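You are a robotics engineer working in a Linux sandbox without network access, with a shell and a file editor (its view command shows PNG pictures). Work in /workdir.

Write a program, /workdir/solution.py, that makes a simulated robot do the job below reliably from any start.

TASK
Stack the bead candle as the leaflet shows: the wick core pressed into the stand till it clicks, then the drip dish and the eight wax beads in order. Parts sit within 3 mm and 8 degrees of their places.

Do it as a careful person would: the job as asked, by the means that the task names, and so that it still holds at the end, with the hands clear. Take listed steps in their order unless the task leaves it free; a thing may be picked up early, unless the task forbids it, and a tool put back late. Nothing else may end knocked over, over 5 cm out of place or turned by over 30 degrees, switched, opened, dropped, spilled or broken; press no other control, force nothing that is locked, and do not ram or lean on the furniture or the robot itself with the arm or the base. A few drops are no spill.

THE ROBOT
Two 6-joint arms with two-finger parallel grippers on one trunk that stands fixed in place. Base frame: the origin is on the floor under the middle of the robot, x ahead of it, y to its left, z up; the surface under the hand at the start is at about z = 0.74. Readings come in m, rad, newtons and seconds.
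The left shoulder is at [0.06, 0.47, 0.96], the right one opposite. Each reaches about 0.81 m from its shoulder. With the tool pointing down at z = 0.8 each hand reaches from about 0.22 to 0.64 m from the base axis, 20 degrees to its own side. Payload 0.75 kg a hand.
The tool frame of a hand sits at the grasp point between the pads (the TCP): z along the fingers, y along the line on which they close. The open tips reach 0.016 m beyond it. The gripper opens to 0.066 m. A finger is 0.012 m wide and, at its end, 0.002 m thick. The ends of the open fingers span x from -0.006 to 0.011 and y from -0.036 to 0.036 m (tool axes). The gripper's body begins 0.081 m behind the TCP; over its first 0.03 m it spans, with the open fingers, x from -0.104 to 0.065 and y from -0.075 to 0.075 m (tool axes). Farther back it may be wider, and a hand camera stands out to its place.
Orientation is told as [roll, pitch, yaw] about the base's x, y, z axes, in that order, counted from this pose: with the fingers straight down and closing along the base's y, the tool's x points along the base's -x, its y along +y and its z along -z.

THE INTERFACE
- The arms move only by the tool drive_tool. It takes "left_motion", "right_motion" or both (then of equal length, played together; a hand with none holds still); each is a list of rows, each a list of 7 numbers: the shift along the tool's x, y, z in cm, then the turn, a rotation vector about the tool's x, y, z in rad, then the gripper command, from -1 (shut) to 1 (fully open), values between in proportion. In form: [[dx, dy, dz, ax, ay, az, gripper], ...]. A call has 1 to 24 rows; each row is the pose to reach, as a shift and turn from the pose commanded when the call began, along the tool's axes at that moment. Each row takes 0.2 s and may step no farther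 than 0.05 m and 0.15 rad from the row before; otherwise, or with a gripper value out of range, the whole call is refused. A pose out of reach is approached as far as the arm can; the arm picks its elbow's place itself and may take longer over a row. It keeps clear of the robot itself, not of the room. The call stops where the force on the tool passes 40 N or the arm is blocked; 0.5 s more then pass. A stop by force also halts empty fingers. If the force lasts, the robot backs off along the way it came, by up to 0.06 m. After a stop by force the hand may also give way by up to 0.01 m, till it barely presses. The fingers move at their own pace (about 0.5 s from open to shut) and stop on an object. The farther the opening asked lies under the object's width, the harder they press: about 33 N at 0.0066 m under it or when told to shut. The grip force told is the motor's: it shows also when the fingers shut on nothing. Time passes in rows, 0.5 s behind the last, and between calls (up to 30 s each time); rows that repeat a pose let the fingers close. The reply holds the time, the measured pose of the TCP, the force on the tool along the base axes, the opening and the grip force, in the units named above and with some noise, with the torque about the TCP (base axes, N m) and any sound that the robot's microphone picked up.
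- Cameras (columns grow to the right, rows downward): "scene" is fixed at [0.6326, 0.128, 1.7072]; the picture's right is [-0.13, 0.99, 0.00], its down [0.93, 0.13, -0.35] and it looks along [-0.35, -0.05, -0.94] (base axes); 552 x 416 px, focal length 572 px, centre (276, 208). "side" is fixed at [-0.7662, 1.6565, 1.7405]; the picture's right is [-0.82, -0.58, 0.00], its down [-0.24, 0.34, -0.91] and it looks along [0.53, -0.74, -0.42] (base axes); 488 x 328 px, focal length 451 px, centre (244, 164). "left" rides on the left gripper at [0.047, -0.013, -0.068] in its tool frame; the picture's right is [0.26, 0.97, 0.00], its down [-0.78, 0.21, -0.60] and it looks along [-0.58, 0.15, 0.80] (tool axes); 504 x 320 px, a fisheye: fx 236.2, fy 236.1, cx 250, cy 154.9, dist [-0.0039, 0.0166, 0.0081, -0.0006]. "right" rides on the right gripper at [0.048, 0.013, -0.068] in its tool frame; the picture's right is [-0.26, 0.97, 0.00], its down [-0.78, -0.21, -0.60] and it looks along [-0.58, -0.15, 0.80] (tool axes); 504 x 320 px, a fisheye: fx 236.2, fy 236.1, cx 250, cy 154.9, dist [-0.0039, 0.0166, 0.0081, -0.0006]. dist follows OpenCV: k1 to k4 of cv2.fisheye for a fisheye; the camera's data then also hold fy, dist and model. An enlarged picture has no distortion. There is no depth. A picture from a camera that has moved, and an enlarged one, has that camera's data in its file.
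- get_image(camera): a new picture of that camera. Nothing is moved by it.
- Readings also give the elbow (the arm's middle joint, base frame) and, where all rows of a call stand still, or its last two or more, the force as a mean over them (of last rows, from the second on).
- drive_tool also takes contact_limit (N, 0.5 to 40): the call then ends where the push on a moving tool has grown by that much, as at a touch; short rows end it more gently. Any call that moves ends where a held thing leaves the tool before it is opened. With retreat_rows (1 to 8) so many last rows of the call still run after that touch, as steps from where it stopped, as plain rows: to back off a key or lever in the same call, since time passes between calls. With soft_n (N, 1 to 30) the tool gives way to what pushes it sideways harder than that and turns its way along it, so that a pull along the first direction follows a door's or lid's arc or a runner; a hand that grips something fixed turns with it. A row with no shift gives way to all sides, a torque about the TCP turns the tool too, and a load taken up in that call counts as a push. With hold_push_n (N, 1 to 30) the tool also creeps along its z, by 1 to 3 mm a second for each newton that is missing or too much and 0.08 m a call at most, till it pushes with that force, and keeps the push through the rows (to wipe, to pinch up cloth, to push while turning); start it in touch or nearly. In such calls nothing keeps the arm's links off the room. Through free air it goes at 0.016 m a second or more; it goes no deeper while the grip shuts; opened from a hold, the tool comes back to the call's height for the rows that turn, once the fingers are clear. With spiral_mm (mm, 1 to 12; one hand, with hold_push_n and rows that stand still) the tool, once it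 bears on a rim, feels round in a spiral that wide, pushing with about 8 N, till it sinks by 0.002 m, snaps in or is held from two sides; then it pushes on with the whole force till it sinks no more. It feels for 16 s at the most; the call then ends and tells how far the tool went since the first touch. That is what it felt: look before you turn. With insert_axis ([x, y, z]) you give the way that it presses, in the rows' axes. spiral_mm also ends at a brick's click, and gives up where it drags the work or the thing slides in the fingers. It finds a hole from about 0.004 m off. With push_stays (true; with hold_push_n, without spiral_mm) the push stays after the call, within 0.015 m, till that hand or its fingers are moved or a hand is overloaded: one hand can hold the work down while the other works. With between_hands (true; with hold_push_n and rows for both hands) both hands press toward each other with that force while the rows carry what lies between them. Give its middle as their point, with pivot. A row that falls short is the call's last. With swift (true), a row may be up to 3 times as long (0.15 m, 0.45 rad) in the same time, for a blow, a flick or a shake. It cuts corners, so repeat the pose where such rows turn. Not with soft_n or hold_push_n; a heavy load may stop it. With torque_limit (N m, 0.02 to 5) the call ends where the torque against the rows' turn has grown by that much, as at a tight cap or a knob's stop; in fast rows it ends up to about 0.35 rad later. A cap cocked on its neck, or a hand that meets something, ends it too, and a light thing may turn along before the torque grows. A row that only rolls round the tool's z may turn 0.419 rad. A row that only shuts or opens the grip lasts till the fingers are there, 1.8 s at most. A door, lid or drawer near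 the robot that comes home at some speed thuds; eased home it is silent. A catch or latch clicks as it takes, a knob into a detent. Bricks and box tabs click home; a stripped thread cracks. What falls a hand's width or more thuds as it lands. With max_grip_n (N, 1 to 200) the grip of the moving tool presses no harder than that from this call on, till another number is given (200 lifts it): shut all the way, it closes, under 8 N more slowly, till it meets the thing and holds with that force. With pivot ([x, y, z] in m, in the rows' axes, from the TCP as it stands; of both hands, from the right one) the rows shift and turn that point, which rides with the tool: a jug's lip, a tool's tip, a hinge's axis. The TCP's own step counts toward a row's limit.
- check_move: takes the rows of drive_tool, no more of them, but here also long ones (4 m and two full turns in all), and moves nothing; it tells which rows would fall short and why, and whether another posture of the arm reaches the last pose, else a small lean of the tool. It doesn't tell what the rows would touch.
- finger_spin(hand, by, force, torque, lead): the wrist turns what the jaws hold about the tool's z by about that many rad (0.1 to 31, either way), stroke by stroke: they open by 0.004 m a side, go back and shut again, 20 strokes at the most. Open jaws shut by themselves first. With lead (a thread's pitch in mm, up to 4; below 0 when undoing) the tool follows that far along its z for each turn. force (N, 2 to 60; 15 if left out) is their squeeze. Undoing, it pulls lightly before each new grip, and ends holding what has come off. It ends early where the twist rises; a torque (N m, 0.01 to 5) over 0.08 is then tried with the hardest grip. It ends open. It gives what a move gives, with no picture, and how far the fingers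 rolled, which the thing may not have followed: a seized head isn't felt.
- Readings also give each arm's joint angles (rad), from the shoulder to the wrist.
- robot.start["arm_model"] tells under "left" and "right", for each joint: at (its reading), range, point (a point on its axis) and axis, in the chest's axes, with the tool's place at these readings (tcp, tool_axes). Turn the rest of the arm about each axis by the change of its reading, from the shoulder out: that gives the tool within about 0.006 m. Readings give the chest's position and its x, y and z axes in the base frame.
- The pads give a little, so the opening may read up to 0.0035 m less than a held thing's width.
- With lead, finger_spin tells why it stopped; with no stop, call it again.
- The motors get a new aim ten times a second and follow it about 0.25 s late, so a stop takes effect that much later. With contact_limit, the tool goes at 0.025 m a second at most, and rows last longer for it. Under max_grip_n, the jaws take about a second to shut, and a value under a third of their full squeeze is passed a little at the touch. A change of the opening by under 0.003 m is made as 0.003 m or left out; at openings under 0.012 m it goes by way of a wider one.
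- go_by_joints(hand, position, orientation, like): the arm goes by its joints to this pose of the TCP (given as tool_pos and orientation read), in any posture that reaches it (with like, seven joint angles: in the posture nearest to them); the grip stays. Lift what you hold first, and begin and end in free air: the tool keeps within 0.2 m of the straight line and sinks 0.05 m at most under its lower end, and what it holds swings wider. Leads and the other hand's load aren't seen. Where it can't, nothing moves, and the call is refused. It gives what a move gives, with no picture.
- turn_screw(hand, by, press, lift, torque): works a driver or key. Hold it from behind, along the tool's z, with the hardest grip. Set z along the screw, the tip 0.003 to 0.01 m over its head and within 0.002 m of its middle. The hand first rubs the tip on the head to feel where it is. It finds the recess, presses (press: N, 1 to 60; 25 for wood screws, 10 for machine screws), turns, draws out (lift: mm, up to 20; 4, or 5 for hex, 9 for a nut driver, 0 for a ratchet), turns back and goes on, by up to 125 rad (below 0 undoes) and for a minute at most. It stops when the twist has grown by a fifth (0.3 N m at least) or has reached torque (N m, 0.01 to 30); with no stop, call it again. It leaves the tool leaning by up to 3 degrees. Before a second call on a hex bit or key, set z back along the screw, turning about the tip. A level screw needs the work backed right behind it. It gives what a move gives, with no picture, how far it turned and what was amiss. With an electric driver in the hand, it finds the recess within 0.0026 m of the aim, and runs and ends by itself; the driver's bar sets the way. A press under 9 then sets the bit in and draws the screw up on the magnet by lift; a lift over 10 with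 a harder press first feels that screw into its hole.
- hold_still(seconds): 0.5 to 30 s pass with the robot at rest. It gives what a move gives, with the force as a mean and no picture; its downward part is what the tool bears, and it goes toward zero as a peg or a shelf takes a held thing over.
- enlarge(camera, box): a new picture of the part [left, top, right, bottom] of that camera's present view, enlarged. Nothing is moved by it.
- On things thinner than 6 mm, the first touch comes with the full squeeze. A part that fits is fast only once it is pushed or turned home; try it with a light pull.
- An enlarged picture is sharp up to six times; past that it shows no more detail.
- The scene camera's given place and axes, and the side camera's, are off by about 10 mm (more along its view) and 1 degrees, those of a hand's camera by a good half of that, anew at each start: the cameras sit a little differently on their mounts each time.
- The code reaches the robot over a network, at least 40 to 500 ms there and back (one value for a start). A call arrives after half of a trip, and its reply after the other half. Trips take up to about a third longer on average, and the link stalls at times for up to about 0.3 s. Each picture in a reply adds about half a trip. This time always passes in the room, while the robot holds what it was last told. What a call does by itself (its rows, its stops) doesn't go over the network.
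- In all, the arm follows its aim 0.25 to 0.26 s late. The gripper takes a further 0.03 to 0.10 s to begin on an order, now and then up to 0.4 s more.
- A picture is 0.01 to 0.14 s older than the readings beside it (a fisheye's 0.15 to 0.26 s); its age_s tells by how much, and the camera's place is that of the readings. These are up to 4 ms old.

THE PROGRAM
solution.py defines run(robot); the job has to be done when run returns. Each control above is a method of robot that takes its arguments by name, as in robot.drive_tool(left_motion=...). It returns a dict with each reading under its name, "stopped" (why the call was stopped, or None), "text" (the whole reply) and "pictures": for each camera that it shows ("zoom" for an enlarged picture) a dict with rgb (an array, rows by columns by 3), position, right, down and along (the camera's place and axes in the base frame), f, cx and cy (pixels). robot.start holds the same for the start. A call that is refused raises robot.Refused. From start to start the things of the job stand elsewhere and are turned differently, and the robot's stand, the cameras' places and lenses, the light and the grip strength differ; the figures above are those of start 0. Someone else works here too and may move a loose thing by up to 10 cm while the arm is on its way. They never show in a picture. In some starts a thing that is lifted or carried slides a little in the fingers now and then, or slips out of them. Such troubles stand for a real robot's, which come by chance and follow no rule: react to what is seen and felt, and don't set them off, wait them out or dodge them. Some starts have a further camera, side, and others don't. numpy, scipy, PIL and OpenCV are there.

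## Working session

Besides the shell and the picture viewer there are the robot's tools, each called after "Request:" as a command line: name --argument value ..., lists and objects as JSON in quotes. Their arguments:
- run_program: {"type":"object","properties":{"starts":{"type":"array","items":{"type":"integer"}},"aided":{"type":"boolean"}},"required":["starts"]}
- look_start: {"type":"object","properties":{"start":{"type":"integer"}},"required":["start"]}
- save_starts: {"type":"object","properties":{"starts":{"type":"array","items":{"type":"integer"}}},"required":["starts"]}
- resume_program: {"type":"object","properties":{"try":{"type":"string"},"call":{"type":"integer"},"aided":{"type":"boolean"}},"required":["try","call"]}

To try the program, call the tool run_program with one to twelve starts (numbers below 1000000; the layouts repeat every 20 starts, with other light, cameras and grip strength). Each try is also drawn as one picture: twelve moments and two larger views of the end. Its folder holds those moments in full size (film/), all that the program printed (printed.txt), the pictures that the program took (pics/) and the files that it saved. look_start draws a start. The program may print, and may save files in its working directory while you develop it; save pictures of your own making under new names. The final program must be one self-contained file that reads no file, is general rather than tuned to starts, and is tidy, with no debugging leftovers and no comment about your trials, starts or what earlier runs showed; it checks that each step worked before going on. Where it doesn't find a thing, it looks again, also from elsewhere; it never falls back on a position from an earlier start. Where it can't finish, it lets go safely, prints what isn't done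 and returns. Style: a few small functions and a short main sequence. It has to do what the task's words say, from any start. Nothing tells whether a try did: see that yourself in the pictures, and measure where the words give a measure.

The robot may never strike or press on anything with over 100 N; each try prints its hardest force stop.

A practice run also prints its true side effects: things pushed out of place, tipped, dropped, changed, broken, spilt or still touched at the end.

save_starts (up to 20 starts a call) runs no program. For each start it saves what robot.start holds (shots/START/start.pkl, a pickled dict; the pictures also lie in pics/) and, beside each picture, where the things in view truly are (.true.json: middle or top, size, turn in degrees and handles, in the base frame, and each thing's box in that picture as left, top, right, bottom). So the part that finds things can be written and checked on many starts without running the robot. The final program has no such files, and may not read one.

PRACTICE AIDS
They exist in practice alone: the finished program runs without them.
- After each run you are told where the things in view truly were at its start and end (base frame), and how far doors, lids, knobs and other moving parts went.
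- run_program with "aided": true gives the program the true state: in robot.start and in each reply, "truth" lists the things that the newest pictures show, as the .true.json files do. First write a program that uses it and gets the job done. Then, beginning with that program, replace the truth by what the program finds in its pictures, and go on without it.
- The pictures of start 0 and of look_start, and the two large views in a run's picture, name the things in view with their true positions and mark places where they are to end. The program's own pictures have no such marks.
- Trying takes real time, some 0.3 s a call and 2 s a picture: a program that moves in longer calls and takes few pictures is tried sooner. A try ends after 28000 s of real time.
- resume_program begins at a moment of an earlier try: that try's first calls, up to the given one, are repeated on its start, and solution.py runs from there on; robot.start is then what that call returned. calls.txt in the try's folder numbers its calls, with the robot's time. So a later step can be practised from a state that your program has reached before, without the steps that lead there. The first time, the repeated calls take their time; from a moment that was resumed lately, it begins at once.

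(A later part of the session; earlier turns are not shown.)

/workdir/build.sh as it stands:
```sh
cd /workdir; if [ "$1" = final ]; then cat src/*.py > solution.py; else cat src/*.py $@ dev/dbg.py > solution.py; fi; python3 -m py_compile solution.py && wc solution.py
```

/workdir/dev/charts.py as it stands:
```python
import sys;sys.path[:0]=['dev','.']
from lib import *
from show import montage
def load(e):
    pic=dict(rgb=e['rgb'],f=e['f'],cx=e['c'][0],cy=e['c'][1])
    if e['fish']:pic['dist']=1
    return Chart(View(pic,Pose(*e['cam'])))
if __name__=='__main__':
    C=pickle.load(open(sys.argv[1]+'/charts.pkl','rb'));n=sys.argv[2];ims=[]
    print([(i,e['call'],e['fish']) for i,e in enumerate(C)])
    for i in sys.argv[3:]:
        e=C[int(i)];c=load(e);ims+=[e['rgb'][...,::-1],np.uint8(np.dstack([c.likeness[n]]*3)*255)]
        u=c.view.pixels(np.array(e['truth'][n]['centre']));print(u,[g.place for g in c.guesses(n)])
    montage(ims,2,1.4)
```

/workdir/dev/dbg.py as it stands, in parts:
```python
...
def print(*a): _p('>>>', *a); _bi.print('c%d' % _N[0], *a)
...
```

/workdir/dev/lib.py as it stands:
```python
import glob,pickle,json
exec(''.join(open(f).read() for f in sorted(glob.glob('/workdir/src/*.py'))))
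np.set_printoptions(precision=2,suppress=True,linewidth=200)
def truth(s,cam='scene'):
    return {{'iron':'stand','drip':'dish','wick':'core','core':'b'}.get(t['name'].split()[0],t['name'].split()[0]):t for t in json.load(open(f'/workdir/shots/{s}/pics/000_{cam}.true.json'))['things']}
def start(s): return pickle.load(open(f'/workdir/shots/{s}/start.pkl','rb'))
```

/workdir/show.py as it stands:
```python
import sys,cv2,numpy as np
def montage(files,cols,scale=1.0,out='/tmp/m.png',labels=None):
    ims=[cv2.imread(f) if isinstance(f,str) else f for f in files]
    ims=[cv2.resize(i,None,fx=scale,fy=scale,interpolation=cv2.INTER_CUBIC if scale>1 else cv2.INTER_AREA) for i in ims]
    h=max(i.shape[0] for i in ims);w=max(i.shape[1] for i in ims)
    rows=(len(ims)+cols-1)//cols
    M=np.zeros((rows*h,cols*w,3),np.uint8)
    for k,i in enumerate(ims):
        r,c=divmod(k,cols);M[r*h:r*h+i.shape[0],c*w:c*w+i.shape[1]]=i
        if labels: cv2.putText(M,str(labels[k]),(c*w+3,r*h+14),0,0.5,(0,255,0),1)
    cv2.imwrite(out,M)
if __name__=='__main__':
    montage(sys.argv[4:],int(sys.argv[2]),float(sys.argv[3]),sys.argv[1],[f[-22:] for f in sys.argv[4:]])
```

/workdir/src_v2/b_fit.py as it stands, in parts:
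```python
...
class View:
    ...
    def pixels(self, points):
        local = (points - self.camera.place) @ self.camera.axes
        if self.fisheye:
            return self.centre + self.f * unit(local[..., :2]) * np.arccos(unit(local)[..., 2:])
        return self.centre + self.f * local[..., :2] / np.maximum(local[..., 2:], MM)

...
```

```bash
cd /workdir && cat > dev/t14.py <<'E'
import sys,os,time;sys.path[:0]=['dev','.']
from charts import *
E=pickle.load(open('/tmp/E.pkl','rb'))
ims=[]
for e in E:
    if e['tag'] in ('11s','12s','28s','51s'):
        c=load(e);n='core' if e['tag']=='12s' else 'stand'
        ims+=[e['rgb'][...,::-1],np.uint8(np.dstack([c.likeness[n]]*3)*255)]
        u=np.int32(c.view.pixels(np.array(e['truth']['stand']['centre'])+[0,.035,0]));print(e['tag'],c.tints[u[1]-2:u[1]+3,u[0]-2:u[0]+3].mean((0,1)),e['rgb'][u[1],u[0]])
montage(ims,4,.9)
T=[]
for e in E:
    if 'stand' in e['s']:
        c=load(e);u=np.int32(c.view.pixels(np.array(e['truth']['stand']['centre'])+[0,.035,-.005]))
        if not e['fish']:T.append(c.tints[u[1]-2:u[1]+3,u[0]-2:u[0]+3].mean((0,1)))
print(np.percentile(T,[0,10,50,90,100],axis=0))
E
python3 dev/t14.py
```

```text
11s [-0.12 -0.21 -0.3 ] [45 40 35]
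12s [-0.11 -0.19 -0.37] [54 50 45]
28s [-0.14 -0.25 -0.34] [54 54 52]
51s [-0.14 -0.25 -0.1 ] [109 107 105]
[[-0.14 -0.25 -0.37]
 [-0.13 -0.22 -0.31]
 [-0.11 -0.21 -0.24]
 [-0.09 -0.19 -0.21]
 [-0.01 -0.01 -0.1 ]]
```

View /tmp/m.png

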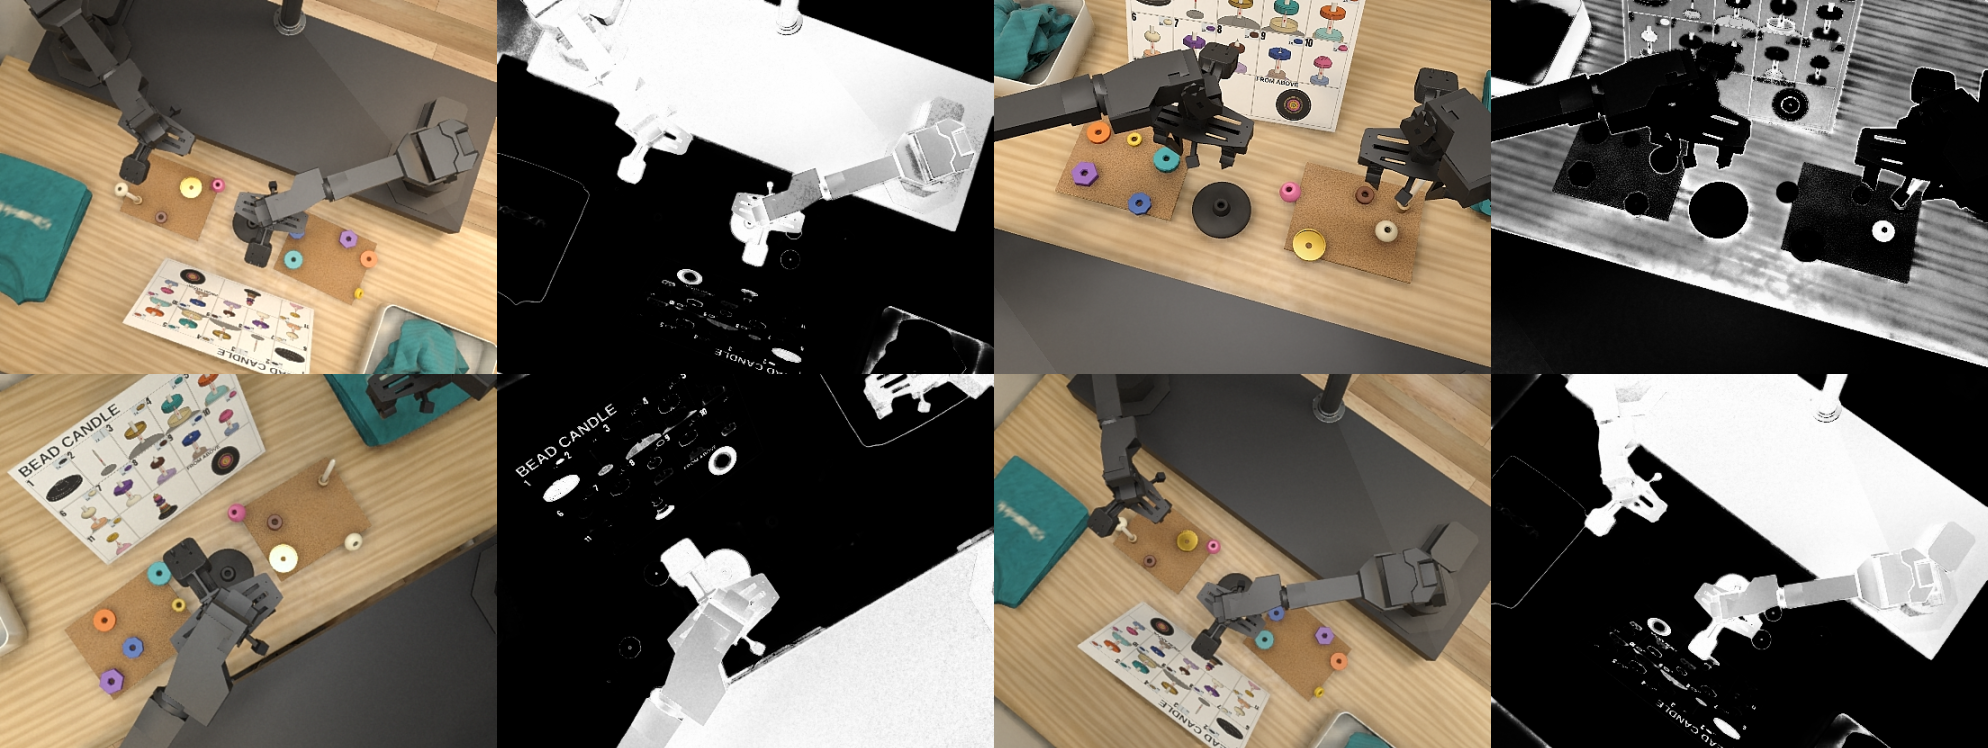

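```bash
cd /workdir && sh build.sh && df -h /workdir | tail -1; du -sh runs
```

```text
 1140  6856 56243 solution.py
/dev/vda        252G  3.3G   78G   5% /
1.7G	runs
```

Request:
run_program --starts '[14,17,19,40,41,43,44,46,47,48,49,50]' --aided true

```text
start 14: the program ran to its end; ended at 935 s after 739 calls; force stops 0; side effects: none; picture: runs/014_start14/film.png
truly, at the start (base frame, m): iron candle stand middle [0.391, 0.139, 0.757], turned -95.0 degrees; drip dish middle [0.444, 0.038, 0.753], turned 3.0 degrees; fluted wax bead middle [0.428, 0.25, 0.757], turned -155.0 degrees; flat wax bead middle [0.325, 0.27, 0.754], turned -46.0 degrees; round wax bead middle [0.344, -0.239, 0.751], turned -10.0 degrees; six-sided wax bead middle [0.307, 0.478, 0.753], turned 1.0 degrees; drum wax bead middle [0.439, -0.042, 0.756], turned 153.0 degrees; flower wax bead middle [0.303, 0.373, 0.753], turned 70.0 degrees; cone wax bead middle [0.371, 0.042, 0.755], turned 65.0 degrees; small wax bead middle [0.444, 0.353, 0.755], turned 89.0 degrees; wick core middle [0.44, -0.16, 0.825], turned 90.0 degrees; core board middle [0.395, -0.085, 0.755], turned -90.0 degrees; bead candle leaflet middle [0.62, 0.079, 0.873], turned -94.0 degrees; bead board middle [0.396, 0.352, 0.744], turned -91.0 degrees
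truly, at the end (base frame, m): iron candle stand middle [0.391, 0.139, 0.757], turned -95.0 degrees; drip dish middle [0.391, 0.139, 0.779], turned -81.0 degrees; fluted wax bead middle [0.391, 0.139, 0.785], turned -170.0 degrees; flat wax bead middle [0.391, 0.139, 0.798], turned -55.0 degrees; round wax bead middle [0.391, 0.139, 0.814], turned -41.0 degrees; six-sided wax bead middle [0.391, 0.139, 0.832], turned -141.0 degrees; drum wax bead middle [0.391, 0.139, 0.846], turned 162.0 degrees; flower wax bead middle [0.391, 0.139, 0.858], turned 9.0 degrees; cone wax bead middle [0.391, 0.139, 0.872], turned 47.0 degrees; small wax bead middle [0.391, 0.139, 0.887], turned 60.0 degrees; wick core middle [0.391, 0.139, 0.832], turned 112.0 degrees; bead board middle [0.396, 0.352, 0.744], turned -91.0 degrees; teal t-shirt middle [0.573, 0.684, 0.79], its own corners (two of the hem, then the upper outer ends) [[0.673, 0.641, 0.746], [0.64, 0.659, 0.745], [0.67, 0.724, 0.775], [0.67, 0.709, 0.748]], the middle of its top edge [0.515, 0.706, 0.822], 12% lying open
c551 Trouble: stopped in row 8 (left hand): the held thing left the tool; the commanded pose is now the measured one
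c739 end, 1037 s

start 17: the program ran to its end; ended at 619 s after 566 calls; force stops 0; side effects: none; picture: runs/014_start17/film.png
truly, at the start (base frame, m): iron candle stand middle [0.422, 0.115, 0.757], turned 98.0 degrees; drip dish middle [0.307, -0.1, 0.754], turned 8.0 degrees; fluted wax bead middle [0.441, 0.242, 0.754], turned -172.0 degrees; flat wax bead middle [0.323, 0.254, 0.754], turned -112.0 degrees; round wax bead middle [0.38, -0.116, 0.76], turned -180.0 degrees; six-sided wax bead middle [0.294, 0.423, 0.755], turned -164.0 degrees; drum wax bead middle [0.44, -0.097, 0.756], turned 85.0 degrees; flower wax bead middle [0.367, 0.472, 0.754], turned 105.0 degrees; cone wax bead middle [0.446, -0.02, 0.758], turned 85.0 degrees; small wax bead middle [0.443, 0.406, 0.755], turned -38.0 degrees; wick core middle [0.431, -0.167, 0.825], turned 85.0 degrees; core board middle [0.392, -0.088, 0.755], turned -95.0 degrees; bead candle leaflet middle [0.617, 0.158, 0.873], turned -86.0 degrees; bead board middle [0.391, 0.363, 0.744], turned -86.0 degrees; folded teal t-shirt middle [0.629, -0.429, 0.769], turned -89.0 degrees; folded teal t-shirt middle [0.646, -0.424, 0.749], turned -91.0 degrees
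truly, at the end (base frame, m): iron candle stand middle [0.422, 0.115, 0.757], turned 98.0 degrees; drip dish middle [0.421, 0.115, 0.779], turned 15.0 degrees; fluted wax bead middle [0.421, 0.115, 0.785], turned -138.0 degrees; flat wax bead middle [0.422, 0.115, 0.798], turned -119.0 degrees; round wax bead middle [0.422, 0.115, 0.814], turned -170.0 degrees; six-sided wax bead middle [0.294, 0.417, 0.755], turned -176.0 degrees; drum wax bead middle [0.44, -0.097, 0.756], turned 86.0 degrees; flower wax bead middle [0.367, 0.472, 0.754], turned 105.0 degrees; cone wax bead middle [0.446, -0.02, 0.758], turned 86.0 degrees; small wax bead middle [0.443, 0.406, 0.755], turned -38.0 degrees; wick core middle [0.422, 0.115, 0.832], turned 102.0 degrees; bead board middle [0.391, 0.363, 0.744], turned -86.0 degrees; teal t-shirt middle [0.573, 0.684, 0.79], its own corners (two of the hem, then the upper outer ends) [[0.672, 0.641, 0.746], [0.64, 0.66, 0.745], [0.67, 0.724, 0.775], [0.67, 0.709, 0.748]], the middle of its top edge [0.514, 0.706, 0.822], 12% lying open
c406 Trouble: the fingers did not get round the six-sided
c429 Trouble: the left arm fell short
c452 Trouble: the left arm fell short
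c474 Trouble: the left arm fell short
c499 Trouble: the left arm fell short
c520 Trouble: the left arm fell short
c541 Trouble: the left arm fell short
c563 Trouble: the left arm fell short
c563 Not done: six-sided, drum, flower, cone, small
c566 end, 735 s

start 19: the program ran to its end; ended at 763 s after 726 calls; force stops 0; side effects: none; picture: runs/014_start19/film.png
truly, at the start (base frame, m): iron candle stand middle [0.429, 0.028, 0.757], turned -101.0 degrees; drip dish middle [0.373, -0.155, 0.754], turned -154.0 degrees; fluted wax bead middle [0.491, 0.205, 0.757], turned -56.0 degrees; flat wax bead middle [0.497, 0.364, 0.754], turned -77.0 degrees; round wax bead middle [0.389, -0.269, 0.76], turned 175.0 degrees; six-sided wax bead middle [0.36, 0.282, 0.756], turned 94.0 degrees; drum wax bead middle [0.514, -0.168, 0.756], turned -88.0 degrees; flower wax bead middle [0.402, 0.141, 0.753], turned 26.0 degrees; cone wax bead middle [0.378, -0.079, 0.758], turned -98.0 degrees; small wax bead middle [0.362, 0.217, 0.755], turned 120.0 degrees; wick core middle [0.49, -0.26, 0.825], turned 90.0 degrees; core board middle [0.445, -0.185, 0.755], turned -90.0 degrees; bead board middle [0.443, 0.263, 0.744], turned -87.0 degrees; bead candle leaflet middle [0.667, 0.076, 0.873], turned -89.0 degrees
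truly, at the end (base frame, m): iron candle stand middle [0.429, 0.028, 0.757], turned -101.0 degrees; drip dish middle [0.428, 0.028, 0.779], turned -145.0 degrees; fluted wax bead middle [0.428, 0.028, 0.785], turned -77.0 degrees; flat wax bead middle [0.428, 0.028, 0.798], turned -119.0 degrees; round wax bead middle [0.428, 0.028, 0.814], turned 172.0 degrees; six-sided wax bead middle [0.428, 0.027, 0.832], turned 40.0 degrees; drum wax bead middle [0.428, 0.028, 0.846], turned -68.0 degrees; flower wax bead middle [0.429, 0.028, 0.858], turned 58.0 degrees; cone wax bead middle [0.429, 0.028, 0.872], turned -93.0 degrees; small wax bead middle [0.428, 0.028, 0.887], turned 107.0 degrees; wick core middle [0.429, 0.028, 0.832], turned 130.0 degrees; bead board middle [0.443, 0.263, 0.744], turned -87.0 degrees; core board middle [0.446, -0.186, 0.755], turned -90.0 degrees
c337 Trouble: stopped in row 5 (right hand): the held thing left the tool; the commanded pose is now the measured one
c726 end, 951 s

start 40: the program ran to its end; ended at 834 s after 666 calls; force stops 0; side effects: none; picture: runs/014_start40/film.png
truly, at the start (base frame, m): iron candle stand middle [0.401, 0.09, 0.757], turned -95.0 degrees; drip dish middle [0.356, -0.075, 0.754], turned 70.0 degrees; fluted wax bead middle [0.411, 0.268, 0.757], turned -165.0 degrees; flat wax bead middle [0.393, 0.428, 0.754], turned -132.0 degrees; round wax bead middle [0.366, -0.228, 0.76], turned -77.0 degrees; six-sided wax bead middle [0.299, 0.415, 0.756], turned 7.0 degrees; drum wax bead middle [0.441, -0.133, 0.756], turned 143.0 degrees; flower wax bead middle [0.312, 0.228, 0.754], turned -28.0 degrees; cone wax bead middle [0.46, -0.013, 0.756], turned 10.0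 degrees; small wax bead middle [0.339, 0.317, 0.755], turned 44.0 degrees; wick core middle [0.454, -0.208, 0.825], turned 89.0 degrees; core board middle [0.411, -0.132, 0.755], turned -91.0 degrees; bead board middle [0.379, 0.333, 0.744], turned -85.0 degrees; bead candle leaflet middle [0.646, 0.089, 0.873], turned -87.0 degrees
truly, at the end (base frame, m): iron candle stand middle [0.401, 0.089, 0.757], turned -95.0 degrees; drip dish middle [0.401, 0.09, 0.779], turned 73.0 degrees; fluted wax bead middle [0.401, 0.089, 0.785], turned 173.0 degrees; flat wax bead middle [0.4, 0.089, 0.798], turned -177.0 degrees; round wax bead middle [0.401, 0.089, 0.814], turned -60.0 degrees; six-sided wax bead middle [0.401, 0.089, 0.832], turned -32.0 degrees; drum wax bead middle [0.401, 0.089, 0.846], turned 159.0 degrees; flower wax bead middle [0.401, 0.089, 0.858], turned -39.0 degrees; cone wax bead middle [0.401, 0.089, 0.872], turned -14.0 degrees; small wax bead middle [0.401, 0.089, 0.887], turned 19.0 degrees; wick core middle [0.401, 0.089, 0.832], turned 115.0 degrees; bead board middle [0.379, 0.333, 0.744], turned -85.0 degrees; teal t-shirt middle [0.573, 0.634, 0.79], its own corners (two of the hem, then the upper outer ends) [[0.672, 0.591, 0.746], [0.64, 0.61, 0.745], [0.67, 0.674, 0.775], [0.67, 0.659, 0.748]], the middle of its top edge [0.514, 0.656, 0.822], 12% lying open
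c666 end, 977 s

start 41: the program ran to its end; ended at 1020 s after 816 calls; force stops 0; side effects: none; picture: runs/014_start41/film.png
truly, at the start (base frame, m): iron candle stand middle [0.495, 0.105, 0.757], turned 82.0 degrees; drip dish middle [0.428, -0.056, 0.754], turned 92.0 degrees; fluted wax bead middle [0.365, 0.196, 0.756], turned -4.0 degrees; flat wax bead middle [0.471, 0.41, 0.754], turned -69.0 degrees; round wax bead middle [0.522, -0.257, 0.755], turned 166.0 degrees; six-sided wax bead middle [0.395, 0.385, 0.756], turned 161.0 degrees; drum wax bead middle [0.364, -0.157, 0.756], turned -1.0 degrees; flower wax bead middle [0.483, 0.278, 0.754], turned 141.0 degrees; cone wax bead middle [0.351, -0.012, 0.755], turned -38.0 degrees; small wax bead middle [0.41, 0.319, 0.755], turned 34.0 degrees; wick core middle [0.485, -0.206, 0.825], turned 93.0 degrees; core board middle [0.436, -0.133, 0.755], turned -87.0 degrees; folded teal t-shirt middle [0.679, -0.479, 0.769], turned -89.0 degrees; folded teal t-shirt middle [0.696, -0.474, 0.749], turned -91.0 degrees; bead board middle [0.461, 0.303, 0.744], turned -91.0 degrees
truly, at the end (base frame, m): iron candle stand middle [0.495, 0.105, 0.757], turned 82.0 degrees; drip dish middle [0.495, 0.104, 0.779], turned 108.0 degrees; fluted wax bead middle [0.495, 0.104, 0.785], turned -60.0 degrees; flat wax bead middle [0.495, 0.105, 0.798], turned -103.0 degrees; round wax bead middle [0.495, 0.104, 0.814], turned 164.0 degrees; six-sided wax bead middle [0.495, 0.104, 0.832], turned 167.0 degrees; drum wax bead middle [0.495, 0.105, 0.846], turned 24.0 degrees; flower wax bead middle [0.495, 0.105, 0.858], turned 123.0 degrees; cone wax bead middle [0.495, 0.104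, 0.872], turned 1.0 degrees; small wax bead middle [0.495, 0.105, 0.887], turned -4.0 degrees; wick core middle [0.495, 0.105, 0.832], turned 122.0 degrees; bead board middle [0.461, 0.304, 0.744], turned -91.0 degrees
c393 Trouble: stopped in row 5 (left hand): the held thing left the tool; the commanded pose is now the measured one
c497 Trouble: stopped in row 6 (left hand): the held thing left the tool; the commanded pose is now the measured one
c816 end, 1190 s

start 43: the program ran to its end; ended at 1015 s after 734 calls; force stops 0; side effects: none; picture: runs/014_start43/film.png
truly, at the start (base frame, m): iron candle stand middle [0.488, 0.084, 0.757], turned -165.0 degrees; drip dish middle [0.372, -0.122, 0.754], turned 72.0 degrees; fluted wax bead middle [0.49, 0.229, 0.757], turned 90.0 degrees; flat wax bead middle [0.511, 0.343, 0.754], turned 176.0 degrees; round wax bead middle [0.367, -0.248, 0.755], turned -77.0 degrees; six-sided wax bead middle [0.361, 0.411, 0.756], turned -90.0 degrees; drum wax bead middle [0.349, -0.01, 0.756], turned -9.0 degrees; flower wax bead middle [0.372, 0.275, 0.754], turned 112.0 degrees; cone wax bead middle [0.456, -0.093, 0.758], turned -94.0 degrees; small wax bead middle [0.373, 0.204, 0.755], turned -25.0 degrees; wick core middle [0.466, -0.198, 0.825], turned 88.0 degrees; core board middle [0.423, -0.122, 0.755], turned -92.0 degrees; bead board middle [0.445, 0.305, 0.744], turned -90.0 degrees; bead candle leaflet middle [0.688, 0.084, 0.873], turned -91.0 degrees
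truly, at the end (base frame, m): iron candle stand middle [0.488, 0.084, 0.757], turned -165.0 degrees; drip dish middle [0.488, 0.084, 0.779], turned 92.0 degrees; fluted wax bead middle [0.488, 0.084, 0.785], turned 78.0 degrees; flat wax bead middle [0.488, 0.084, 0.798], turned 151.0 degrees; round wax bead middle [0.488, 0.084, 0.814], turned 62.0 degrees; six-sided wax bead middle [0.488, 0.084, 0.832], turned -128.0 degrees; drum wax bead middle [0.489, 0.084, 0.846], turned 11.0 degrees; flower wax bead middle [0.488, 0.084, 0.858], turned 102.0 degrees; cone wax bead middle [0.488, 0.084, 0.872], turned -60.0 degrees; small wax bead middle [0.488, 0.084, 0.887], turned -26.0 degrees; wick core middle [0.488, 0.084, 0.832], turned 101.0 degrees; bead board middle [0.446, 0.306, 0.744], turned -90.0 degrees
c598 Trouble: the left hand lost sight of the cone
c734 end, 1102 s

start 44: the program ran to its end; ended at 826 s after 690 calls; force stops 0; side effects: none; picture: runs/014_start44/film.png
truly, at the start (base frame, m): iron candle stand middle [0.349, 0.123, 0.757], turned -84.0 degrees; drip dish middle [0.326, -0.076, 0.754], turned -31.0 degrees; fluted wax bead middle [0.444, 0.25, 0.757], turned 39.0 degrees; flat wax bead middle [0.332, 0.246, 0.754], turned 178.0 degrees; round wax bead middle [0.297, -0.2, 0.755], turned -123.0 degrees; six-sided wax bead middle [0.36, 0.373, 0.756], turned -99.0 degrees; drum wax bead middle [0.463, -0.007, 0.756], turned 124.0 degrees; flower wax bead middle [0.4, 0.456, 0.754], turned -143.0 degrees; cone wax bead middle [0.309, 0.023, 0.758], turned 162.0 degrees; small wax bead middle [0.37, 0.311, 0.755], turned -64.0 degrees; wick core middle [0.44, -0.16, 0.825], turned 90.0 degrees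; core board middle [0.395, -0.085, 0.755], turned -90.0 degrees; bead board middle [0.395, 0.355, 0.744], turned -90.0 degrees; bead candle leaflet middle [0.637, 0.163, 0.873], turned -83.0 degrees
truly, at the end (base frame, m): iron candle stand middle [0.348, 0.123, 0.757], turned -84.0 degrees; drip dish middle [0.349, 0.123, 0.779], turned -21.0 degrees; fluted wax bead middle [0.349, 0.123, 0.785], turned 26.0 degrees; flat wax bead middle [0.348, 0.123, 0.798], turned 166.0 degrees; six-sided wax bead middle [0.348, 0.123, 0.832], turned -135.0 degrees; drum wax bead middle [0.348, 0.123, 0.846], turned 140.0 degrees; flower wax bead middle [0.348, 0.124, 0.858], turned 173.0 degrees; cone wax bead middle [0.348, 0.123, 0.872], turned 163.0 degrees; small wax bead middle [0.349, 0.123, 0.887], turned -82.0 degrees; wick core middle [0.348, 0.123, 0.832], turned 108.0 degrees; bead board middle [0.395, 0.355, 0.744], turned -90.0 degrees; teal t-shirt middle [0.573, 0.684, 0.79], its own corners (two of the hem, then the upper outer ends) [[0.673, 0.641, 0.746], [0.64, 0.659, 0.745], [0.67, 0.724, 0.775], [0.67, 0.709, 0.748]], the middle of its top edge [0.515, 0.706, 0.822], 12% lying open
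c690 end, 1007 s

start 46: the program ran to its end; ended at 772 s after 710 calls; force stops 0; side effects: none; picture: runs/014_start46/film.png
truly, at the start (base frame, m): iron candle stand middle [0.479, 0.052, 0.757], turned -78.0 degrees; drip dish middle [0.479, -0.159, 0.754], turned 90.0 degrees; fluted wax bead middle [0.555, 0.231, 0.757], turned 96.0 degrees; flat wax bead middle [0.558, 0.376, 0.752], turned 106.0 degrees; round wax bead middle [0.431, -0.302, 0.76], turned -171.0 degrees; six-sided wax bead middle [0.423, 0.268, 0.756], turned 176.0 degrees; drum wax bead middle [0.396, -0.078, 0.756], turned 95.0 degrees; flower wax bead middle [0.4, 0.185, 0.752], turned -3.0 degrees; cone wax bead middle [0.47, -0.077, 0.758], turned 18.0 degrees; small wax bead middle [0.462, 0.161, 0.755], turned -178.0 degrees; wick core middle [0.503, -0.259, 0.825], turned 95.0 degrees; core board middle [0.452, -0.187, 0.755], turned -85.0 degrees; bead board middle [0.495, 0.255, 0.744], turned -90.0 degrees; bead candle leaflet middle [0.747, -0.017, 0.873], turned -95.0 degrees
truly, at the end (base frame, m): iron candle stand middle [0.479, 0.052, 0.757], turned -78.0 degrees; drip dish middle [0.479, 0.052, 0.779], turned 101.0 degrees; fluted wax bead middle [0.479, 0.051, 0.785], turned 81.0 degrees; flat wax bead middle [0.479, 0.052, 0.798], turned -35.0 degrees; round wax bead middle [0.479, 0.051, 0.814], turned -144.0 degrees; six-sided wax bead middle [0.479, 0.052, 0.832], turned 159.0 degrees; drum wax bead middle [0.479, 0.052, 0.846], turned 97.0 degrees; flower wax bead middle [0.479, 0.052, 0.858], turned -48.0 degrees; cone wax bead middle [0.479, 0.052, 0.872], turned 24.0 degrees; small wax bead middle [0.479, 0.052, 0.887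], turned 175.0 degrees; wick core middle [0.479, 0.052, 0.832], turned 130.0 degrees; bead board middle [0.495, 0.255, 0.744], turned -90.0 degrees; core board middle [0.452, -0.188, 0.755], turned -85.0 degrees
c113 Trouble: the right hand lost sight of the dish
c710 end, 905 s

start 47: the program ran to its end; ended at 865 s after 727 calls; force stops 0; side effects: none; picture: runs/014_start47/film.png
truly, at the start (base frame, m): iron candle stand middle [0.482, 0.093, 0.757], turned -16.0 degrees; drip dish middle [0.376, -0.032, 0.754], turned 26.0 degrees; fluted wax bead middle [0.47, 0.227, 0.757], turned 88.0 degrees; flat wax bead middle [0.432, 0.422, 0.753], turned 25.0 degrees; round wax bead middle [0.367, -0.164, 0.76], turned 43.0 degrees; six-sided wax bead middle [0.387, 0.351, 0.756], turned 88.0 degrees; drum wax bead middle [0.44, -0.109, 0.756], turned -168.0 degrees; flower wax bead middle [0.351, 0.264, 0.754], turned -33.0 degrees; cone wax bead middle [0.449, -0.046, 0.758], turned 100.0 degrees; small wax bead middle [0.444, 0.288, 0.755], turned -141.0 degrees; wick core middle [0.471, -0.191, 0.825], turned 100.0 degrees; core board middle [0.414, -0.125, 0.755], turned -80.0 degrees; bead board middle [0.427, 0.304, 0.744], turned -92.0 degrees; bead candle leaflet middle [0.69, 0.1, 0.873], turned -98.0 degrees
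truly, at the end (base frame, m): iron candle stand middle [0.482, 0.093, 0.757], turned -16.0 degrees; drip dish middle [0.482, 0.093, 0.779], turned 44.0 degrees; fluted wax bead middle [0.482, 0.093, 0.785], turned 77.0 degrees; flat wax bead middle [0.482, 0.093, 0.798], turned -116.0 degrees; round wax bead middle [0.482, 0.094, 0.814], turned 47.0 degrees; six-sided wax bead middle [0.482, 0.094, 0.832], turned 106.0 degrees; drum wax bead middle [0.482, 0.093, 0.846], turned -161.0 degrees; flower wax bead middle [0.482, 0.093, 0.858], turned -41.0 degrees; cone wax bead middle [0.482, 0.094, 0.872], turned 95.0 degrees; small wax bead middle [0.482, 0.093, 0.887], turned -153.0 degrees; wick core middle [0.482, 0.093, 0.832], turned 121.0 degrees; bead board middle [0.427, 0.304, 0.744], turned -92.0 degrees
c403 Trouble: stopped in row 3 (left hand): the held thing left the tool; the commanded pose is now the measured one
c727 end, 1030 s

start 48: the program ran to its end; ended at 744 s after 686 calls; force stops 0; side effects: none; picture: runs/014_start48/film.png
truly, at the start (base frame, m): iron candle stand middle [0.373, 0.016, 0.757], turned -84.0 degrees; drip dish middle [0.345, -0.101, 0.754], turned 98.0 degrees; fluted wax bead middle [0.444, 0.14, 0.757], turned -121.0 degrees; flat wax bead middle [0.415, 0.286, 0.754], turned -161.0 degrees; round wax bead middle [0.303, -0.248, 0.756], turned 104.0 degrees; six-sided wax bead middle [0.298, 0.329, 0.756], turned -129.0 degrees; drum wax bead middle [0.421, -0.124, 0.756], turned 149.0 degrees; flower wax bead middle [0.337, 0.261, 0.754], turned -87.0 degrees; cone wax bead middle [0.481, -0.062, 0.756], turned 95.0 degrees; small wax bead middle [0.367, 0.137, 0.755], turned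 11.0 degrees; wick core middle [0.448, -0.258, 0.825], turned 92.0 degrees; core board middle [0.4, -0.185, 0.755], turned -88.0 degrees; bead board middle [0.367, 0.245, 0.744], turned -82.0 degrees; bead candle leaflet middle [0.639, 0.034, 0.873], turned -83.0 degrees
truly, at the end (base frame, m): iron candle stand middle [0.373, 0.016, 0.757], turned -84.0 degrees; drip dish middle [0.373, 0.017, 0.779], turned 103.0 degrees; fluted wax bead middle [0.374, 0.016, 0.785], turned -132.0 degrees; flat wax bead middle [0.373, 0.016, 0.798], turned 171.0 degrees; round wax bead middle [0.373, 0.016, 0.814], turned -25.0 degrees; six-sided wax bead middle [0.373, 0.016, 0.832], turned -148.0 degrees; drum wax bead middle [0.373, 0.016, 0.846], turned 163.0 degrees; flower wax bead middle [0.373, 0.016, 0.858], turned -104.0 degrees; cone wax bead middle [0.373, 0.016, 0.872], turned 76.0 degrees; small wax bead middle [0.373, 0.016, 0.887], turned -11.0 degrees; wick core middle [0.373, 0.016, 0.832], turned 124.0 degrees; bead board middle [0.367, 0.245, 0.744], turned -82.0 degrees; teal t-shirt middle [0.573, 0.584, 0.79], its own corners (two of the hem, then the upper outer ends) [[0.673, 0.541, 0.746], [0.64, 0.559, 0.745], [0.67, 0.624, 0.775], [0.67, 0.609, 0.748]], the middle of its top edge [0.515, 0.606, 0.822], 12% lying open; core board middle [0.397, -0.187, 0.755], turned -87.0 degrees; washing basket middle [0.57, 0.59, 0.782], turned -90.0 degrees
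c686 end, 942 s

start 49: the program ran to its end; ended at 881 s after 691 calls; force stops 0; side effects: none; picture: runs/014_start49/film.png
truly, at the start (base frame, m): iron candle stand middle [0.484, 0.078, 0.757], turned 105.0 degrees; drip dish middle [0.356, -0.132, 0.754], turned -144.0 degrees; fluted wax bead middle [0.465, 0.194, 0.757], turned 176.0 degrees; flat wax bead middle [0.543, 0.192, 0.752], turned 1.0 degrees; round wax bead middle [0.42, -0.286, 0.751], turned -41.0 degrees; six-sided wax bead middle [0.372, 0.356, 0.756], turned -152.0 degrees; drum wax bead middle [0.539, -0.255, 0.747], turned 23.0 degrees; flower wax bead middle [0.4, 0.257, 0.754], turned 90.0 degrees; cone wax bead middle [0.483, -0.062, 0.758], turned -139.0 degrees; small wax bead middle [0.45, 0.285, 0.755], turned -97.0 degrees; wick core middle [0.464, -0.207, 0.825], turned 87.0 degrees; core board middle [0.422, -0.13, 0.755], turned -93.0 degrees; bead board middle [0.445, 0.305, 0.744], turned -90.0 degrees; bead candle leaflet middle [0.696, 0.091, 0.873], turned -86.0 degrees; folded teal t-shirt middle [0.679, -0.479, 0.769], turned -89.0 degrees; folded teal t-shirt middle [0.696, -0.474, 0.749], turned -91.0 degrees
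truly, at the end (base frame, m): iron candle stand middle [0.484, 0.078, 0.757], turned 105.0 degrees; drip dish middle [0.484, 0.078, 0.779], turned -135.0 degrees; fluted wax bead middle [0.484, 0.078, 0.785], turned 170.0 degrees; flat wax bead middle [0.483, 0.079, 0.798], turned -22.0 degrees; round wax bead middle [0.484, 0.079, 0.814], turned -4.0 degrees; six-sided wax bead middle [0.484, 0.079, 0.832], turned -134.0 degrees; drum wax bead middle [0.484, 0.078, 0.846], turned 44.0 degrees; flower wax bead middle [0.484, 0.079, 0.858], turned 79.0 degrees; cone wax bead middle [0.484, 0.079, 0.872], turned -135.0 degrees; small wax bead middle [0.484, 0.078, 0.887], turned -113.0 degrees; wick core middle [0.484, 0.078, 0.832], turned 102.0 degrees; bead board middle [0.445, 0.305, 0.744], turned -90.0 degrees
c691 end, 1054 s

start 50: the program ran to its end; ended at 881 s after 688 calls; force stops 0; side effects: none; picture: runs/014_start50/film.png
truly, at the start (base frame, m): iron candle stand middle [0.346, 0.033, 0.757], turned -87.0 degrees; drip dish middle [0.355, -0.14, 0.754], turned 90.0 degrees; fluted wax bead middle [0.43, 0.208, 0.757], turned 13.0 degrees; flat wax bead middle [0.378, 0.372, 0.754], turned 26.0 degrees; round wax bead middle [0.347, -0.274, 0.76], turned 69.0 degrees; six-sided wax bead middle [0.299, 0.335, 0.756], turned 81.0 degrees; drum wax bead middle [0.456, -0.151, 0.756], turned 63.0 degrees; flower wax bead middle [0.33, 0.141, 0.754], turned -6.0 degrees; cone wax bead middle [0.332, -0.06, 0.755], turned -3.0 degrees; small wax bead middle [0.494, 0.135, 0.746], turned 5.0 degrees; wick core middle [0.44, -0.26, 0.825], turned 90.0 degrees; core board middle [0.395, -0.185, 0.755], turned -90.0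 degrees; bead board middle [0.359, 0.256, 0.744], turned -78.0 degrees; bead candle leaflet middle [0.639, 0.051, 0.873], turned -87.0 degrees
truly, at the end (base frame, m): iron candle stand middle [0.346, 0.033, 0.757], turned -87.0 degrees; drip dish middle [0.346, 0.034, 0.779], turned 104.0 degrees; fluted wax bead middle [0.346, 0.033, 0.785], turned -9.0 degrees; flat wax bead middle [0.346, 0.033, 0.798], turned -18.0 degrees; round wax bead middle [0.346, 0.033, 0.814], turned 100.0 degrees; six-sided wax bead middle [0.346, 0.033, 0.832], turned 92.0 degrees; drum wax bead middle [0.346, 0.033, 0.846], turned 86.0 degrees; flower wax bead middle [0.346, 0.033, 0.858], turned -13.0 degrees; cone wax bead middle [0.346, 0.034, 0.872], turned -14.0 degrees; small wax bead middle [0.346, 0.033, 0.887], turned -14.0 degrees; wick core middle [0.346, 0.033, 0.832], turned 124.0 degrees; bead board middle [0.359, 0.255, 0.744], turned -78.0 degrees; teal t-shirt middle [0.573, 0.584, 0.79], its own corners (two of the hem, then the upper outer ends) [[0.672, 0.541, 0.746], [0.64, 0.56, 0.745], [0.67, 0.624, 0.775], [0.67, 0.609, 0.748]], the middle of its top edge [0.514, 0.606, 0.822], 12% lying open; core board middle [0.395, -0.185, 0.755], turned -90.0 degrees; washing basket middle [0.57, 0.59, 0.782], turned -90.0 degrees
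c688 end, 997 s
```

```bash
cd /workdir; cat > tq.sh <<'E'
awk -v a=$2 -v b=$3 '{ if (match($0,/c[0-9]+/)) c=substr($0,RSTART+1,RLENGTH-1)+0; if (c>=a && c<=b) print }' runs/$1/trace.txt | sed 's/  */ /g; s/\[ /[/g; s/ \]/]/g; s/true stand.*rel//; s/np.float64//g' | cut -c1-300
E
sh tq.sh 014_start17 360 430
```

```text
 c360 r [412. 119.6 851.3] lag [-0.4 -0.3 -1.8 -1.6] att [38.1 0. -8.5] q [-0.2 37.9 -8.5] F [2. 2.1 1.8] w 36.9  [0. -1. 861.]/0
 c361 r [412. 119.2 841.1] lag [-0.8 -0.9 -0.3 -1.] att [38.3 0. -8.5] q [-0.2 35.9 -8.4] F [3.1 3.7 2.6] w 36.9  [0. -1. 851.]/0
 c362 r [412.2 119.6 826.5] lag [-1.1 -0.3 -2.7 -1.4] att [38.2 0. -8.5] q [-0.3 34.6 -8.3] F [1.6 2.1 2.2] w 36.9  [0. -1. 836.]/0
 c363 r [412.1 119.4 818.2] lag [-1.1 -0.5 0.8 -1.] att [38.3 0. -8.4] q [-0.4 33.1 -8.1] F [1.8 3.4 2.3] w 36.9  [0. -1. 828.]/0
 c364 r [412.3 119.4 805.4] lag [-1.2 -0.7 -0.1 -0.7] att [38.2 0. -8.4] q [-0.5 31.6 -8.1] F [2.9 3.4 2.4] w 36.9  [0. -1. 815.]/0
 glide True off [1.1 -0.5 -0.7]
== let_go right c364 t491
 c365 r [411.2 118.6 801.9] lag [-1.3 -0.8 -2.9 -2.] att [38.2 0. -8.4] q [-0.2 31.7 -8.5] F [0.3 -0.2 1.6] w 65.9 
 c366 r [392.1 89.9 834.3] lag [1.9 0.9 -21.1 -8.8] att [37.6 -0. -8.7] q [-0.2 32.6 -8.6] F [2.6 5.1 -1.3] w 65.9 
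 #73 c368 fit round 0.57 at [411.7 118.6 798.3] d [1.1 -0.6 0.9] ax [0. 0.] | err [-10.3 3.6 -4.7] tilt 0
== survey c368 t496
 c369 r [391.7 95.8 978.2] lag [2.4 7.2 -24.6 -10.5] att [37.6 -0. -8.7] q [0. 57. -8.9] F [0. -0.6 -2.5] w 65.9 
 c370 r [255.3 -460.5 1021.6] lag [0.5 2.5 0. -1.7] att [11.5 0. 0.] q [0. 79.4 -0.3] F [2.4 -0.1 0.9] w 65.9 
 #74 c373 fit stand 0.84 at [408.1 121.4 718.8] d [-1.8 -4.5 -21.3] ax [1.6 5.] | err [-13.4 7.9 -21.3] tilt 0
== stack six-sided c373 t503
== shows_on_core six-sided c373 t503
 -> False
== pick six-sided c373 t503
 #75 c374 fit six-sided 0.58 at [281.2 428.8 743.8] d [-1.3 0.7 -3.7] ax [-21.2 -0.9] | err [-15.3 5.7 -4.7] tilt 23
 #76 c374 fit six-sided 0.60 at [281.5 428.7 745.5] d [-1.1 0.6 -2.] ax [-21.5 -1.1] | err [-15.1 5.6 -3.] tilt 23
== best_grasp six-sided left c374 t504
 -> Grasp(cost=(6.821813825554859), lean=22, spin=(2.234021442552742))
== best_grasp six-sided right c374 t504
 -> Grasp(cost=inf, lean=-5, spin=(-3.07177948351002))
== overlook six-sided left c374 t504
 c375 l [213.1 430.8 959.4] lag [0.4 0.4 1.5 -0.] att [0. 0. -0.] q [0. 77.3 0.4] F [-0.4 0. 1.6] w 65.9 
 #77 c377 fit six-sided 0.80 at [283.2 420.6 750.5] d [-0.5 2.8 -1.9] ax [-21.8 0.5] | err [-13.5 -2.3 2.] tilt 23
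 #78 c377 fit six-sided 0.80 at [283.2 420.6 750.5] d [-0.5 2.8 -1.9] ax [-21.7 0.5] | err [-13.5 -2.3 2.] tilt 23
== best_grasp six-sided left c377 t509
 -> Grasp(cost=(6.0928425395572905), lean=-5, spin=(0.6981317007977318))
 c378 l [278.3 418.6 957.3] lag [0.1 2.5 -2.2 -4.] att [20.3 -0. -33.8] q [0.1 56.5 33.4] F [2.2 -0.1 0.9] w 65.9 
 c379 l [281.9 421.9 800.8] lag [1.5 2.7 2.6 -1.3] att [20.3 -0. -33.8] q [0.5 10.8 32.9] F [-0.1 -0.9 1.1] w 65.9 
 #79 c381 fit six-sided 0.66 at [286.7 421.6 748.4] d [3.4 0.6 -2.2] ax [-22.2 -2.8] | err [-10.1 -1.7 -0.2] tilt 23
 c382 l [281.8 421.6 789.5] lag [1. -0.6 -0.7 -1.1] att [20. -5.8 -41.4] q [-39.3 9. 80.4] F [0.2 1.1 0.9] w 65.9 
 c383 l [282.6 422.1 781.4] lag [0.3 -1.5 -0.3 -3.] att [20.2 -5.7 -41.4] q [-51.9 7.5 93.] F [-1.6 -0.3 0.4] w 65.9 
 c384 l [285.1 421.4 773.6] lag [-0.4 -1.5 -0.2 -3.2] att [20.6 -5.7 -41.4] q [-76.7 6. 118.3] F [-2. 0.8 0.5] w 65.9 
 c385 l [288. 420.6 770.4] lag [-0.4 -1. 0.4 -0.7] att [20.7 -5.6 -41.4] q [-96. 5.7 137.5] F [-1.2 -0.4 0.5] w 65.9 
 c386 l [287.3 421.5 770.1] lag [-0. -0.1 -0.2 0.5] att [20. -5.6 -41.4] q [-93.6 5.6 134.2] F [0.7 -0.7 -0.1] w 65.9 
 c387 l [285.6 422.2 769.6] lag [0.4 -0.5 -0.9 1.1] att [19.7 -5.6 -41.4] q [-92.4 5.6 133.5] F [1. -0.6 -0.9] w 65.9 
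 glide True off [0.4 0.8 0.5]
 #80 c389 fit six-sided 0.73 at [278.2 416.5 746.2] d [-8.1 -4.8 -2.1] ax [-19.9 -0.4] | err [-18.2 -6.6 -2.3] tilt 23
 c390 l [277.7 415.9 764.] lag [-1.2 -1. -0.8 2.5] att [17.8 -0. -30.7] q [-74.1 0.4 105.1] F [-0.7 -2. -0.2] w 65.9 
 c391 l [273.6 419.3 757.9] lag [1.5 -1.2 0. -1.4] att [17.4 -0. -30.8] q [-73. -0.3 103.4] F [-0.7 0.1 0.9] w 65.9 
 c392 l [274.5 417.8 753.7] lag [4.3 2.3 3.2 -7.7] att [18.5 -0. -30.9] q [-65.3 -0.8 95.3] F [-1.9 -0.3 1.] w 65.9 
 c393 l [281.1 413.2 751.3] lag [6.2 6.5 5.3 -7.1] att [20.1 -0. -31.] q [-20.2 -3.8 48.] F [0.1 0. 0.7] w 65.9 
 c394 l [278.2 411.7 749.5] lag [5.7 7.6 5.5 -5.8] att [20. -0. -31.] q [-15.5 -4.9 45.1] F [0.2 -1. 1.6] w 65.9 
 c395 l [273.7 412.5 748.3] lag [5.4 5.4 4.2 -5.8] att [19.6 -0. -31.] q [-14.8 -5.2 44.5] F [1.8 -0.2 0.2] w 65.9 
 c396 l [273.6 412.5 748.2] lag [5.5 3. 4. -5.8] att [19.6 -0. -31.] q [-14.8 -5.2 44.4] F [-0.6 -0.1 1.1] w 65.9 
 c397 l [274. 412.6 748.] lag [5.7 1.4 3.6 -6.1] att [19.6 -0. -31.] q [-14.5 -5.1 44.4] F [-0.8 0.3 0.3] w 65.9 
 c398 l [275.7 412.1 748.3] lag [5.7 1.4 3.9 -6.5] att [19.7 -0. -31.] q [-15.4 -4.8 45.3] F [-1.7 -0.3 1.1] w 65.9 
 glide True off [-1.2 -4.2 -0.6]
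 #81 c400 fit six-sided 0.75 at [286.1 420.2 747.9] d [7.7 3.6 1.6] ax [-21.6 -1.1] | err [-10.5 -3. -0.7] tilt 23
 c401 l [283.1 415.2 748.] lag [4.9 2.7 4.1 -7.8] att [21.6 -3.2 -39.6] q [16.9 -7. 21.7] F [-1.9 1.1 1.6] w 65.9 
 c402 l [284.4 415.9 747.9] lag [4.4 3.4 4.1 -7.7] att [21.8 -3.2 -39.6] q [18. -7.4 21.] F [-1.1 0.9 0.8] w 65.9 
 c403 l [285.6 415.2 748.] lag [3.8 3.8 3.8 -6.1] att [21.8 -3.2 -39.6] q [16.3 -7.8 22.8] F [0.1 0.7 0.1] w 65.9 
 c404 l [284.8 416.9 747.8] lag [4.5 4.2 3.6 -5.6] att [21.4 -3.2 -39.6] q [16.5 -7.5 22.4] F [-0.3 -0.2 0.9] w 65.9 
 glide True off [0.1 -3.1 -2.7]
 #82 c406 fit six-sided 0.75 at [287.1 424.2 747.7] d [1. 3.9 -0.2] ax [-21.9 -2.2] | err [-9.6 0.9 -0.9] tilt 23
>>> Trouble: the fingers did not get round the six-sided
== survey c406 t538
 !c407 drive_tool ["left hand out of reach, approached as far as the arm can: row 1 (row 1: the arm can't take that pose from this posture; short by 0.015 m and 0.0 rad)"]
 #83 c410 fit stand 0.84 at [408.1 121.3 718.7] d [-1.8 -4.5 -21.3] ax [1.6 5.1] | err [-13.4 7.8 -21.3] tilt 0
== stack six-sided c410 t543
== shows_on_core six-sided c410 t543
 -> False
== pick six-sided c410 t543
 #84 c411 fit six-sided 0.33 at [280.3 424.2 761.9] d [1.2 -0.1 14.9] ax [7.1 -2.7] | err [-12.8 3.9 13.9] tilt 23
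 #85 c411 fit six-sided 0.58 at [281.2 425.6 743.3] d [-1.4 1.3 -4.2] ax [-21.9 -1.9] | err [-15.4 5.3 -5.2] tilt 23
== best_grasp six-sided left c411 t544
 -> Grasp(cost=(5.690119489919625), lean=-5, spin=(-0.13962634015954636))
== best_grasp six-sided right c411 t544
 -> Grasp(cost=inf, lean=-5, spin=(-3.07177948351002))
== overlook six-sided left c411 t544
 c412 l [212.2 431.6 959.3] lag [2.5 -0.7 1.3 0.] att [0. 0. -0.] q [-0.2 77.3 -0.4] F [0.5 1. 2.2] w 65.9 
 #86 c414 fit six-sided 0.80 at [283.6 417.5 749.7] d [-0.1 3.1 -2.5] ax [-21.9 1.2] | err [-13.1 -2.4 1.2] tilt 23
 #87 c414 fit six-sided 0.80 at [283.6 417.5 749.7] d [-0.1 3.1 -2.5] ax [-21.9 1.2] | err [-13.1 -2.4 1.2] tilt 23
== best_grasp six-sided left c414 t548
 -> Grasp(cost=(5.829761755569711), lean=-5, spin=(0.6981317007977318))
 c415 l [278. 414.9 958.1] lag [-0.5 1.1 -1.7 -3.1] att [20.5 -0. -35.2] q [0.1 56.2 35.2] F [1.1 -0.8 0.6] w 65.9 
 c416 l [279.2 417.5 799.] lag [-0.6 -0.7 1.4 -0.6] att [20.5 -0. -35.2] q [-0.3 9.6 35.8] F [0.7 -0.9 1.] w 65.9 
 #88 c418 fit six-sided 0.68 at [286.4 418.2 748.3] d [2.8 0.3 -1.5] ax [-22.3 -2.] | err [-10.3 -2. -0.3] tilt 23
 c419 l [282.3 420.3 788.4] lag [1.4 -2.4 -0.6 -2.3] att [20.4 -5.2 -40.9] q [-36.3 8.3 76.6] F [-1.5 0.3 1.] w 65.9 
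 c420 l [284.6 416.4 780.4] lag [-0.3 -2.5 -0.7 -2.3] att [20.7 -5.1 -40.9] q [-57.6 6.3 98.7] F [-2.2 0.1 1.4] w 65.9 
 c421 l [287.1 416.9 773.] lag [-0.6 -0.9 -0.3 -1.5] att [20.7 -5.1 -40.9] q [-80.4 5.1 122.] F [-1.3 0.2 0.6] w 65.9 
 c422 l [287.6 417.4 769.6] lag [-0.3 1.4 0.3 -1.1] att [20.5 -5. -40.9] q [-93.6 5. 134.9] F [-0.6 0. 0.2] w 65.9 
 c423 l [286. 417.9 769.] lag [0. 2.2 -0.4 -0.8] att [20.4 -5. -40.9] q [-96.7 5. 137.8] F [0.7 -0.7 0.1] w 65.9 
 glide True off [1.1 -0. 0.1]
 #89 c425 fit six-sided 0.73 at [277.6 413. 746.1] d [-8.5 -5. -2.] ax [-19.9 -0.3] | err [-18.9 -7. -2.3] tilt 23
 c426 l [277. 412.4 763.2] lag [0.1 1.2 -0.7 0.9] att [18.2 -2.7 -39.2] q [-91.8 2.6 130.5] F [-0.5 0.4 -0.8] w 65.9 
 c427 l [273.3 413.6 757.6] lag [-0.1 0.3 0.3 -1.3] att [17.7 -2.7 -39.2] q [-106.2 2.8 145.8] F [-0.8 -0.1 0.1] w 65.9 
 c428 l [272.8 413.2 751.9] lag [-1. -0.3 1.3 -4.3] att [18.3 -2.6 -39.2] q [-129. 3.7 169.4] F [-1.2 0.6 -0.1] w 65.9 
 !c429 drive_tool ['left hand out of reach, approached as far as the arm can: row 1 (row 1: joint 6 at its end (1 is at the shoulder); short by 0.003 m and 0.017 rad)']
>>> Trouble: the left arm fell short
== survey c429 t566
 !c430 drive_tool ["left hand out of reach, approached as far as the arm can: row 1 (row 1: the arm can't take that pose from this posture; short by 0.031 m and 0.0 rad)"]
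```

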